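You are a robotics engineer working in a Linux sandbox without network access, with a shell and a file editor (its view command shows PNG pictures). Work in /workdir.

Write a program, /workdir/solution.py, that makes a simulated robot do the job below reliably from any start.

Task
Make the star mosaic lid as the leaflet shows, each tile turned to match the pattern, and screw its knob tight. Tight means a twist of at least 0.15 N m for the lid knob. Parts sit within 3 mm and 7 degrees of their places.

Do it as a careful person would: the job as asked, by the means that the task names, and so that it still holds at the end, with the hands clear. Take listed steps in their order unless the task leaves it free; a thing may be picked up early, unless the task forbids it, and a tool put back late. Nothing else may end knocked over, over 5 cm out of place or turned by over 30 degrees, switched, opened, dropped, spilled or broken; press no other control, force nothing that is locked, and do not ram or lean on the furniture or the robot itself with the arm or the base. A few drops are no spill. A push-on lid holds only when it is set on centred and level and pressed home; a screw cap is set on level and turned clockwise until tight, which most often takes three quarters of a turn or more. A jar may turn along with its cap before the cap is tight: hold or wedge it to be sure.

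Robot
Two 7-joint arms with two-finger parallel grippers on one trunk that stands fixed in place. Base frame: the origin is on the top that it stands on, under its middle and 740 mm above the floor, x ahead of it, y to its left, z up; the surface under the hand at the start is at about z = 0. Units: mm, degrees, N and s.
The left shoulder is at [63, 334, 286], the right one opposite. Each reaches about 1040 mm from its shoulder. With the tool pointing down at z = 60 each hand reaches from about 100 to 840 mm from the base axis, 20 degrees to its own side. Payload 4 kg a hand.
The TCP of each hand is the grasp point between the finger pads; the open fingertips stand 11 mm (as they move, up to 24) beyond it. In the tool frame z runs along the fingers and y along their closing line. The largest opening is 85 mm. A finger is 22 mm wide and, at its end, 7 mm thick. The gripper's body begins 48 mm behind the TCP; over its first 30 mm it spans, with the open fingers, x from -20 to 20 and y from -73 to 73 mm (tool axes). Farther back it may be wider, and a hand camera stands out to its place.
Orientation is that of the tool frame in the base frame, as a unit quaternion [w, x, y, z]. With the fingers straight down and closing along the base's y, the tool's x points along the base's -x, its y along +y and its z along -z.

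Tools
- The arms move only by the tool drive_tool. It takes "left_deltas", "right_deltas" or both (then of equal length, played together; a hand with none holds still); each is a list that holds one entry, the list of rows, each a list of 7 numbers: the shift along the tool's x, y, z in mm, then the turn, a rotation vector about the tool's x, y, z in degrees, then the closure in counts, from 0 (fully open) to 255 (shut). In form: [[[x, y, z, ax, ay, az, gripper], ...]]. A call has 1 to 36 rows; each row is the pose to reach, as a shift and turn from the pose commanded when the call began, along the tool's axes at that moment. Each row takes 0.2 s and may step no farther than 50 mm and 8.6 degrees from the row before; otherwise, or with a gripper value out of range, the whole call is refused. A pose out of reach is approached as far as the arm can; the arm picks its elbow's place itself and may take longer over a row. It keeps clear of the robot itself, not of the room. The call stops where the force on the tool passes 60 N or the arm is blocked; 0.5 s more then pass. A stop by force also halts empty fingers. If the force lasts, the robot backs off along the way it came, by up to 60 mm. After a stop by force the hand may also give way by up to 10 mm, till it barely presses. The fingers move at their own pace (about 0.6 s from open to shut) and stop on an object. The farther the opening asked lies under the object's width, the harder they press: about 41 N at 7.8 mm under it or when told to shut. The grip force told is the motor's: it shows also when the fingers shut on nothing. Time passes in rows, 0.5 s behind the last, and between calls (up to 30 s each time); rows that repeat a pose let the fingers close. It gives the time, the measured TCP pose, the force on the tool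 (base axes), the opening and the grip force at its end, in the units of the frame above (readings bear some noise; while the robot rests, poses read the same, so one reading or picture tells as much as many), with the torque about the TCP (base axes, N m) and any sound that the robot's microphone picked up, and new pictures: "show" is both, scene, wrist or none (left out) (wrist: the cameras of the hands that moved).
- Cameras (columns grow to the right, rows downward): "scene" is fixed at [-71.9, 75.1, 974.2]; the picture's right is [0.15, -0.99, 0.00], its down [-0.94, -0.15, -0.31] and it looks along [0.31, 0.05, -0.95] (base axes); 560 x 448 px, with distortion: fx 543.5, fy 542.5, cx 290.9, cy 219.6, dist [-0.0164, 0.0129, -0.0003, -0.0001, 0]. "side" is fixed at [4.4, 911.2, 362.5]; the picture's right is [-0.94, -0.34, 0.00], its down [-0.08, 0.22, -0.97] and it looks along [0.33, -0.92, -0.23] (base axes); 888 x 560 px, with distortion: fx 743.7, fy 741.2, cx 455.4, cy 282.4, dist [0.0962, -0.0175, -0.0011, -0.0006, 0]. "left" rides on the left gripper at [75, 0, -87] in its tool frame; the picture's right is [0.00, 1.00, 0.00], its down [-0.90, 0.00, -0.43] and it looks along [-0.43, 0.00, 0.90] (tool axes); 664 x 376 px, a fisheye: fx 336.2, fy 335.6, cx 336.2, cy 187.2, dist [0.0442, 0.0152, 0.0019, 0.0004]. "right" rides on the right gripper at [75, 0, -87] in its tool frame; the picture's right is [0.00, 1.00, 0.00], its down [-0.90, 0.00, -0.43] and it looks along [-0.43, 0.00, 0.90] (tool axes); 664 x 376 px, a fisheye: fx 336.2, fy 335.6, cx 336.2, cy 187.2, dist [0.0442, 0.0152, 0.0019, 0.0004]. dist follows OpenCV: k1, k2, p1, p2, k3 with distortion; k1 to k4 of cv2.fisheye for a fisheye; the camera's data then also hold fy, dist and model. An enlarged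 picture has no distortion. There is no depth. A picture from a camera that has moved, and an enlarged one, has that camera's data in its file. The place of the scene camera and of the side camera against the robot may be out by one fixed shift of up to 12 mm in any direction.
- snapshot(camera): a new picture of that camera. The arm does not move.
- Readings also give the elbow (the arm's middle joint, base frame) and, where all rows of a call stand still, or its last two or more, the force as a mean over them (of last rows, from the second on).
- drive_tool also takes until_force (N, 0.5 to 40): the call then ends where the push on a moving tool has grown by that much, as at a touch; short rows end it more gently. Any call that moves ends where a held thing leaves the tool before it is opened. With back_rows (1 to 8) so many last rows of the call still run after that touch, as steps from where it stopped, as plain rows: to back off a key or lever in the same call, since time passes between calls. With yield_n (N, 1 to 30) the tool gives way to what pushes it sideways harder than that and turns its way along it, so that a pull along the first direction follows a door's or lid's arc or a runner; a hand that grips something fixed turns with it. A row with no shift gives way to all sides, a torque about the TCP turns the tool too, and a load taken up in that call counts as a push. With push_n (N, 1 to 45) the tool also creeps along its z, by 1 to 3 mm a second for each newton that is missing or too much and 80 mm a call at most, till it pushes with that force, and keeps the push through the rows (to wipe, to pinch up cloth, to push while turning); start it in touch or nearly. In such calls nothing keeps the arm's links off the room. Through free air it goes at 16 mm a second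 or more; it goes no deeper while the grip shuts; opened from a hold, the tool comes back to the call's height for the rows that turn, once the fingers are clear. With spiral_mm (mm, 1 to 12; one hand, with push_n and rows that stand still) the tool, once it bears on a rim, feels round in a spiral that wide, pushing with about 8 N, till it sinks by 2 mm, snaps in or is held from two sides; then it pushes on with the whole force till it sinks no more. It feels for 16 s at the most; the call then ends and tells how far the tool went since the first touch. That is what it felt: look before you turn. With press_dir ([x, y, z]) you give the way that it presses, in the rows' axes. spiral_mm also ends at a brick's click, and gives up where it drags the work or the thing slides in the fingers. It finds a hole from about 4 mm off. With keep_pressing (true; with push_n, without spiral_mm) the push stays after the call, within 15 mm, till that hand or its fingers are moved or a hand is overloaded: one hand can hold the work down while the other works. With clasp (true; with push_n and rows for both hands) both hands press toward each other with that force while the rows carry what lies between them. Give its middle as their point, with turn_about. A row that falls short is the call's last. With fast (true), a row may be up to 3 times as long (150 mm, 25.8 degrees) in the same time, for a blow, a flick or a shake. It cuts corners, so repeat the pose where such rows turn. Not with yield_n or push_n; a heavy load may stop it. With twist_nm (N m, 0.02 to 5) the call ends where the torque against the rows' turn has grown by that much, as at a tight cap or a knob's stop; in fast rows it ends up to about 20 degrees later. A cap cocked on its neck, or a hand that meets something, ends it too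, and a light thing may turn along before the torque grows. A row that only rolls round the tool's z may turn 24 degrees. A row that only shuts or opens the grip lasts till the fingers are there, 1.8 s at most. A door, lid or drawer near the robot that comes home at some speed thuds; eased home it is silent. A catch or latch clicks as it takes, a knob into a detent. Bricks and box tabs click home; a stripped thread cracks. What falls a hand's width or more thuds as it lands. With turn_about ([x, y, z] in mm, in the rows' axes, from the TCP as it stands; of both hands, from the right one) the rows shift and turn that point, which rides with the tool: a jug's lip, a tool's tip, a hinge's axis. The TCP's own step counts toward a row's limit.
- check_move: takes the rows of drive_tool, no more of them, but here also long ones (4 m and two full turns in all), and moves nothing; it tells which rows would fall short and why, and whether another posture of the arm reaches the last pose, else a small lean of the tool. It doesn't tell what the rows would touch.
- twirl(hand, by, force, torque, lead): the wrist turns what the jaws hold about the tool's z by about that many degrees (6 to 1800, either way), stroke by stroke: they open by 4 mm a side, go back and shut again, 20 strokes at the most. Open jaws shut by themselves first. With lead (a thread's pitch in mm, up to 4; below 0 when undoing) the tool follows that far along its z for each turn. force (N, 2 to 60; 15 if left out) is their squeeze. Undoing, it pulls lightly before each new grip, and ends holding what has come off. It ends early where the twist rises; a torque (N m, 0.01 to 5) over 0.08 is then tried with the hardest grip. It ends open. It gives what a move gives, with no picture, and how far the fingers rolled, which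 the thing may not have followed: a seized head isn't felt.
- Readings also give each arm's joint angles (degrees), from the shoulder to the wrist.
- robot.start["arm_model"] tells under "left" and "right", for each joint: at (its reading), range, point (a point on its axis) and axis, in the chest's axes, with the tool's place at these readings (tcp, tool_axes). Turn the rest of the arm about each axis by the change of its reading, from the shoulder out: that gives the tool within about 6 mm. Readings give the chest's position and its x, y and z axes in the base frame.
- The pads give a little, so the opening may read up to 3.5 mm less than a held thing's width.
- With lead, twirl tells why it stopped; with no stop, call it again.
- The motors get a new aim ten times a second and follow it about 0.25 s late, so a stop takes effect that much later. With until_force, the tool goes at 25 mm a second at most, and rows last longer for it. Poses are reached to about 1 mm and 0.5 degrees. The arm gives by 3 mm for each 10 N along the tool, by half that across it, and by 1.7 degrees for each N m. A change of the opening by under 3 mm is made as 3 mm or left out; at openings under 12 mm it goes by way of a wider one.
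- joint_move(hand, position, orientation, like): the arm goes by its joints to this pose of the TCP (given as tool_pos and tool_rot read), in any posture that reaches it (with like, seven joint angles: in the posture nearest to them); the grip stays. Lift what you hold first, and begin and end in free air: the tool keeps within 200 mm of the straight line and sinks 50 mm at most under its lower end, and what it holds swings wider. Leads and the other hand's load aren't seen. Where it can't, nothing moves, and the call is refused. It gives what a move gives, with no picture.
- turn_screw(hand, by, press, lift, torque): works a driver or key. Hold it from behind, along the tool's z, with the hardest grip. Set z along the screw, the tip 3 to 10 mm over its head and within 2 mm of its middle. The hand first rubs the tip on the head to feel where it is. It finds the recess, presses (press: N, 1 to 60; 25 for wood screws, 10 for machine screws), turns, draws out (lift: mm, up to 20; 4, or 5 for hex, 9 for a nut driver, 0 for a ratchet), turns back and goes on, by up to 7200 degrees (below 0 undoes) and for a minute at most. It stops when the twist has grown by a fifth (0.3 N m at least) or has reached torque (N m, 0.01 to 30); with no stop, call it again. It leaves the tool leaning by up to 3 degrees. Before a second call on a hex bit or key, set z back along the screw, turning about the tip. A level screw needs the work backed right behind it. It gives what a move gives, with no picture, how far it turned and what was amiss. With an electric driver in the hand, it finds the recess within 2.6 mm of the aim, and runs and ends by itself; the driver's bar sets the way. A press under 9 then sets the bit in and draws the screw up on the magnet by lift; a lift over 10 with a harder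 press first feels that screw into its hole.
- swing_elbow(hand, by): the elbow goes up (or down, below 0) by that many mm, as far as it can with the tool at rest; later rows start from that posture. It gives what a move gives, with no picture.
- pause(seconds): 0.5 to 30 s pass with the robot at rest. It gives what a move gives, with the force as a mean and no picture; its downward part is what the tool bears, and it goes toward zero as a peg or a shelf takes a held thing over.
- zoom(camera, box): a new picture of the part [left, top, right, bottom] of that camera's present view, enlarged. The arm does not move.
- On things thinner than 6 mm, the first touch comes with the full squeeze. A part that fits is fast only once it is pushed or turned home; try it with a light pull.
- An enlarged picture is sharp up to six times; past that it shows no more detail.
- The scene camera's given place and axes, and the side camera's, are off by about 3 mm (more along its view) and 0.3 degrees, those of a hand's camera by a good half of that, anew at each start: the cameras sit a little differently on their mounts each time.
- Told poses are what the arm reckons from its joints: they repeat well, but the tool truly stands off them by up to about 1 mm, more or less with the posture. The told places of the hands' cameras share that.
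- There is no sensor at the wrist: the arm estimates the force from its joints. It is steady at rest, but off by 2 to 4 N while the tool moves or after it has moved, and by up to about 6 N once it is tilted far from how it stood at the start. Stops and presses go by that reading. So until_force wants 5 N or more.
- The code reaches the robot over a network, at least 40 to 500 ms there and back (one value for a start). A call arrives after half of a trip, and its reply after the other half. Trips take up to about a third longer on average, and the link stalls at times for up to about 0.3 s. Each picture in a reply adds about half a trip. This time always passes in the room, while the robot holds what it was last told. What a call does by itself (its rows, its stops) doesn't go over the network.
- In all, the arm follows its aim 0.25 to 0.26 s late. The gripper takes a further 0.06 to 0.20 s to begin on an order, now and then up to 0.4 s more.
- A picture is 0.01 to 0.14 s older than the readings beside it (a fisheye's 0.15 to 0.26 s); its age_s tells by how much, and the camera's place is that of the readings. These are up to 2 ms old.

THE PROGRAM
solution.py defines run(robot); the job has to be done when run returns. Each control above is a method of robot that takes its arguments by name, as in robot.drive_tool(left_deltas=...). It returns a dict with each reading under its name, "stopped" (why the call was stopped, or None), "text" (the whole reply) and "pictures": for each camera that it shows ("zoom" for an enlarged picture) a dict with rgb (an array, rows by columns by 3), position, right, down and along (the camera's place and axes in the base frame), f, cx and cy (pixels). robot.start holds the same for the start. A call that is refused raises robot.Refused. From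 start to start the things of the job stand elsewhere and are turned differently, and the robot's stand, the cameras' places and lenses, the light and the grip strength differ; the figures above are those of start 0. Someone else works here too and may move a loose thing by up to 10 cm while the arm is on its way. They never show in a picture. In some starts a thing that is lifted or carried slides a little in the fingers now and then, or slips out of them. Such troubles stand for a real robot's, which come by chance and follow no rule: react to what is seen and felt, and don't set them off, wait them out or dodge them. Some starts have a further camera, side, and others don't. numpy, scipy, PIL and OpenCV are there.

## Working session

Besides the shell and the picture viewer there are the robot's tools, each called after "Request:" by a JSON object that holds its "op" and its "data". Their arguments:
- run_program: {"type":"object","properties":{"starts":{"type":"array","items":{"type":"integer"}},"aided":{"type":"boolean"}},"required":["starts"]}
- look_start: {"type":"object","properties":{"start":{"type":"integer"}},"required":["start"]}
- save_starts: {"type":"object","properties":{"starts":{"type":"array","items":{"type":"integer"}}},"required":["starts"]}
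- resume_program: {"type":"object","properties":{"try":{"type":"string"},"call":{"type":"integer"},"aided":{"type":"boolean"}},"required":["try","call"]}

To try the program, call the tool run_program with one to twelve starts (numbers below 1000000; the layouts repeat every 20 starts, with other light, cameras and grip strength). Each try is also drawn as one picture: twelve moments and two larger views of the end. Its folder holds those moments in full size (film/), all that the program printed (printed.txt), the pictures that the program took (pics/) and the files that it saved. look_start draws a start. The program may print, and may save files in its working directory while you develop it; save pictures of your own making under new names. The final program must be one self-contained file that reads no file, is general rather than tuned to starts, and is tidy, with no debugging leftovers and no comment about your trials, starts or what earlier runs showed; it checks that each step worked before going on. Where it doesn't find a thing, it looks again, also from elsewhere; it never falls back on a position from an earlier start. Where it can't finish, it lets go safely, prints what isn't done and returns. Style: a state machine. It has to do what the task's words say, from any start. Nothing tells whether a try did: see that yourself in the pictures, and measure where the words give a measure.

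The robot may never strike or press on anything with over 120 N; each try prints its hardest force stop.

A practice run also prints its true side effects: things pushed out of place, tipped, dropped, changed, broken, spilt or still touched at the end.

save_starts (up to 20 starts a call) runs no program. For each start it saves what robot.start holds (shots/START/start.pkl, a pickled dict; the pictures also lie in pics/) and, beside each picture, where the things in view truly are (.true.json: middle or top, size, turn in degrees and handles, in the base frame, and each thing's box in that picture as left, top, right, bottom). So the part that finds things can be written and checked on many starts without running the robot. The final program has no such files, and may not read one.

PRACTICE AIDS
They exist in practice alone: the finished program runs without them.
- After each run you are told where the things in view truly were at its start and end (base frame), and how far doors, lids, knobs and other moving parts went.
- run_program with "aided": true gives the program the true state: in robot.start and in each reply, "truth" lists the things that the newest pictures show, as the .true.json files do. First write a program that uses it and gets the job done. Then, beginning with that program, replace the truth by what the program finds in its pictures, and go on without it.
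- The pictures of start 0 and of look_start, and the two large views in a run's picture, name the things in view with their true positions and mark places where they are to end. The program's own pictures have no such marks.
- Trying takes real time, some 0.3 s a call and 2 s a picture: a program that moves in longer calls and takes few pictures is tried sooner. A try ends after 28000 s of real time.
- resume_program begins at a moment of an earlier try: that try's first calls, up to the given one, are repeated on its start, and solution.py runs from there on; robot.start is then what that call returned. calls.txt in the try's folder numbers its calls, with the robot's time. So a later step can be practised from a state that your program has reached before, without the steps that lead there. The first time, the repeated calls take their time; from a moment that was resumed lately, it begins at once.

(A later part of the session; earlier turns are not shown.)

View /workdir/pics/m2008.png

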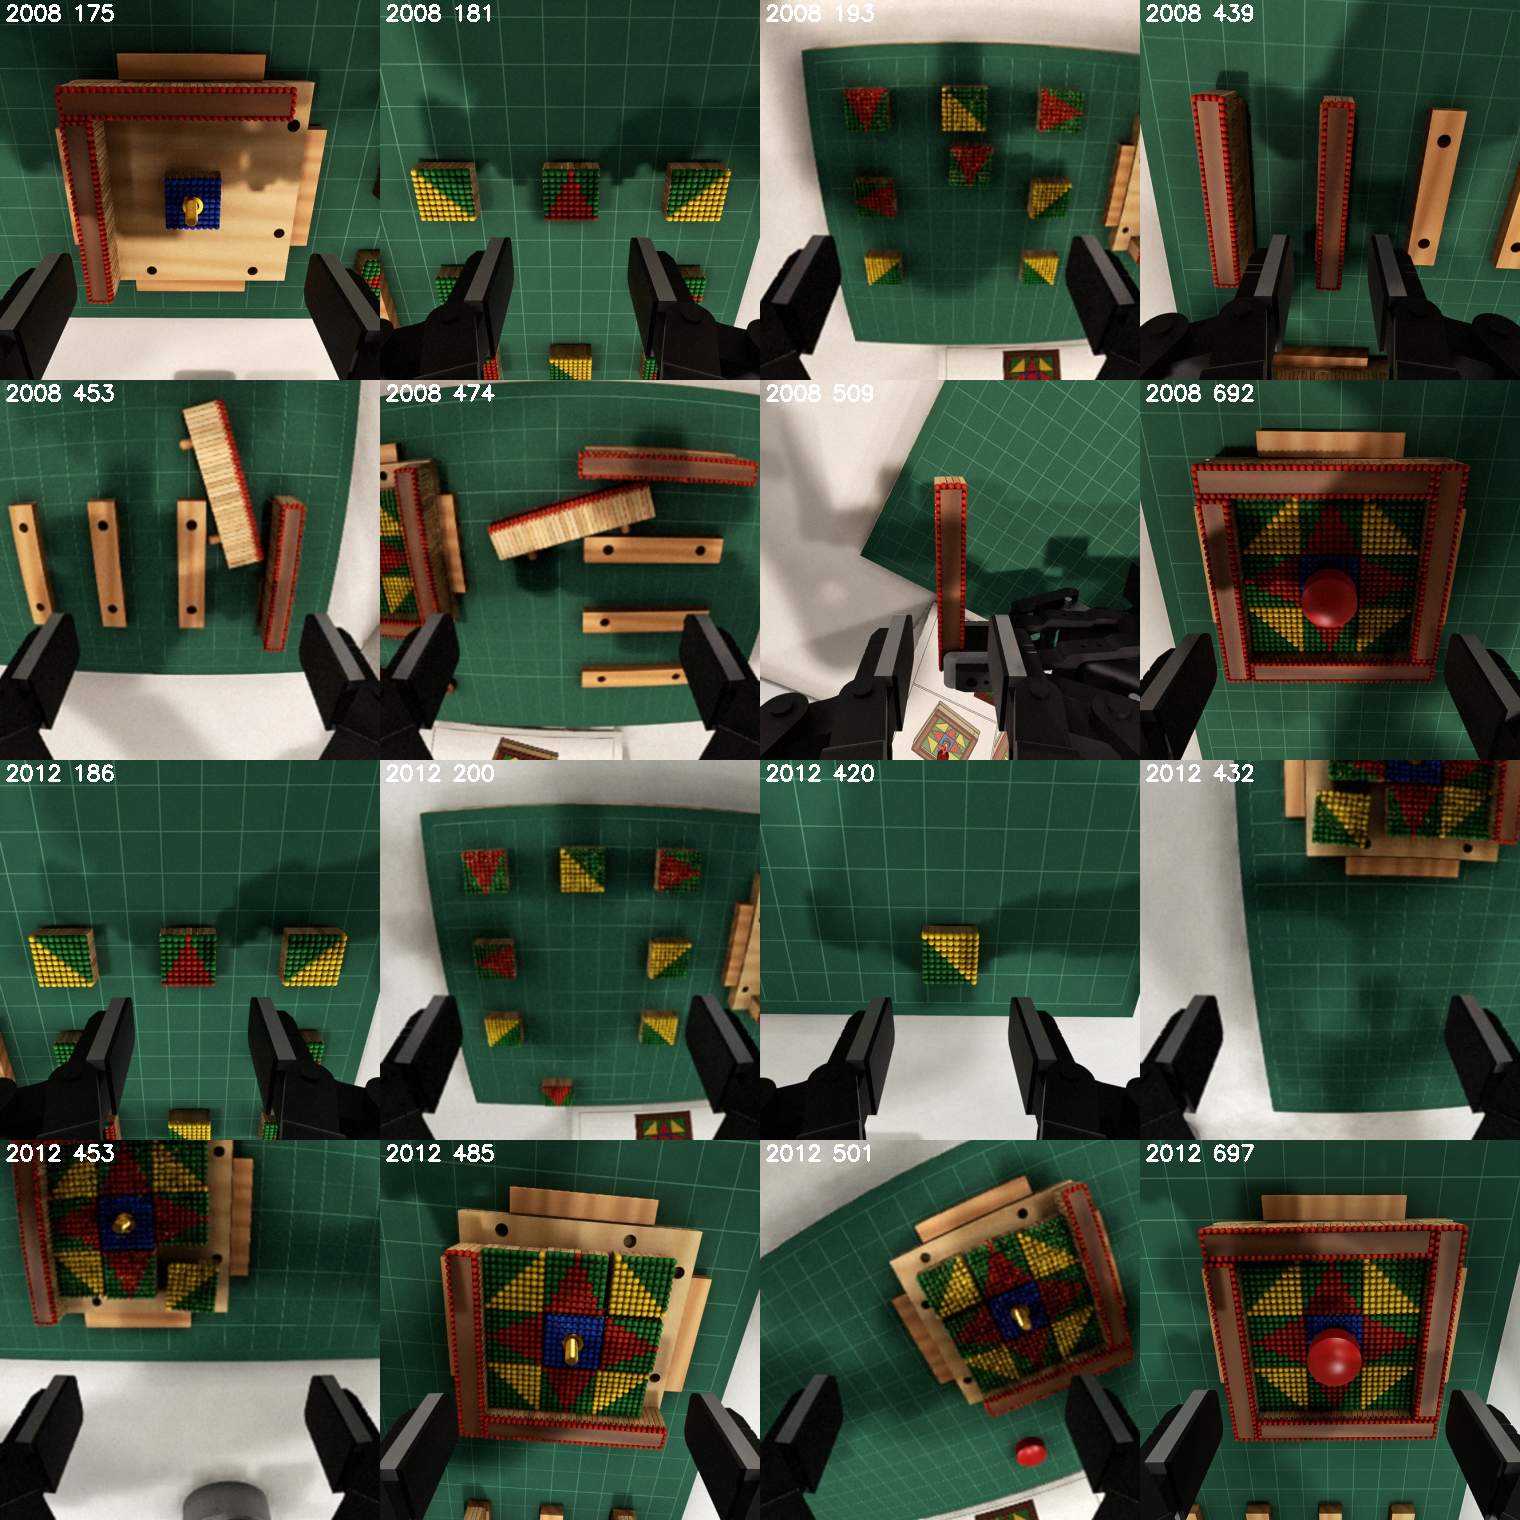

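```bash
cd /workdir && python3 - <<'EOF'
import cv2,numpy as np,glob,os
rows=[]
for s in (2013,2014,2019):
    fs=sorted(glob.glob(f'runs/060_start{s}/pics/*.png'))
    wide=[i for i,f in enumerate(fs) if 'zoom' not in f and int(os.path.basename(f)[:3])>120]
    pick=[fs[wide[0]-1],fs[wide[0]],fs[wide[-1]+1],fs[-1]]
    ims=[]
    for f in pick:
        im=cv2.imread(f); h,w=im.shape[:2]
        if w>h*1.3: im=im[:,(w-h)//2:(w+h)//2]
        im=cv2.resize(im,(340,340),interpolation=cv2.INTER_AREA)
        cv2.putText(im,f'{s} {os.path.basename(f)[:3]}',(5,20),0,.7,(255,255,255),2); ims.append(im)
    rows.append(np.hstack(ims))
cv2.imwrite('pics/m2013.png',np.vstack(rows))
EOF
cmp solution.py dev/clean.py && md5sum solution.py
```

```text
a4c34f2e64e6e8a4a8228f2cffa47843  solution.py
```

View /workdir/pics/m2013.png

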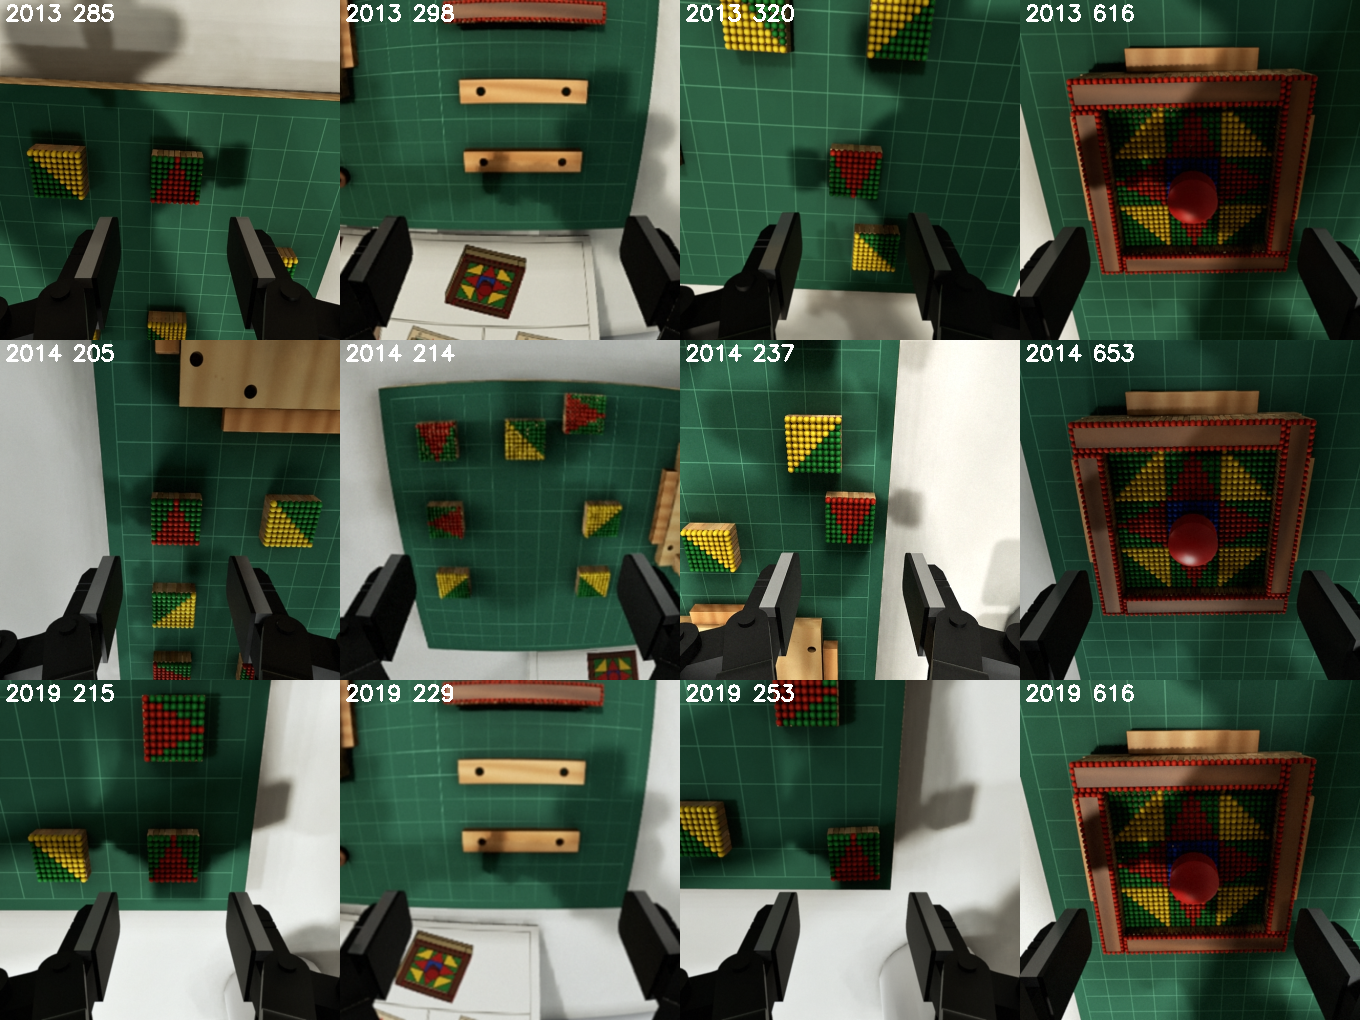

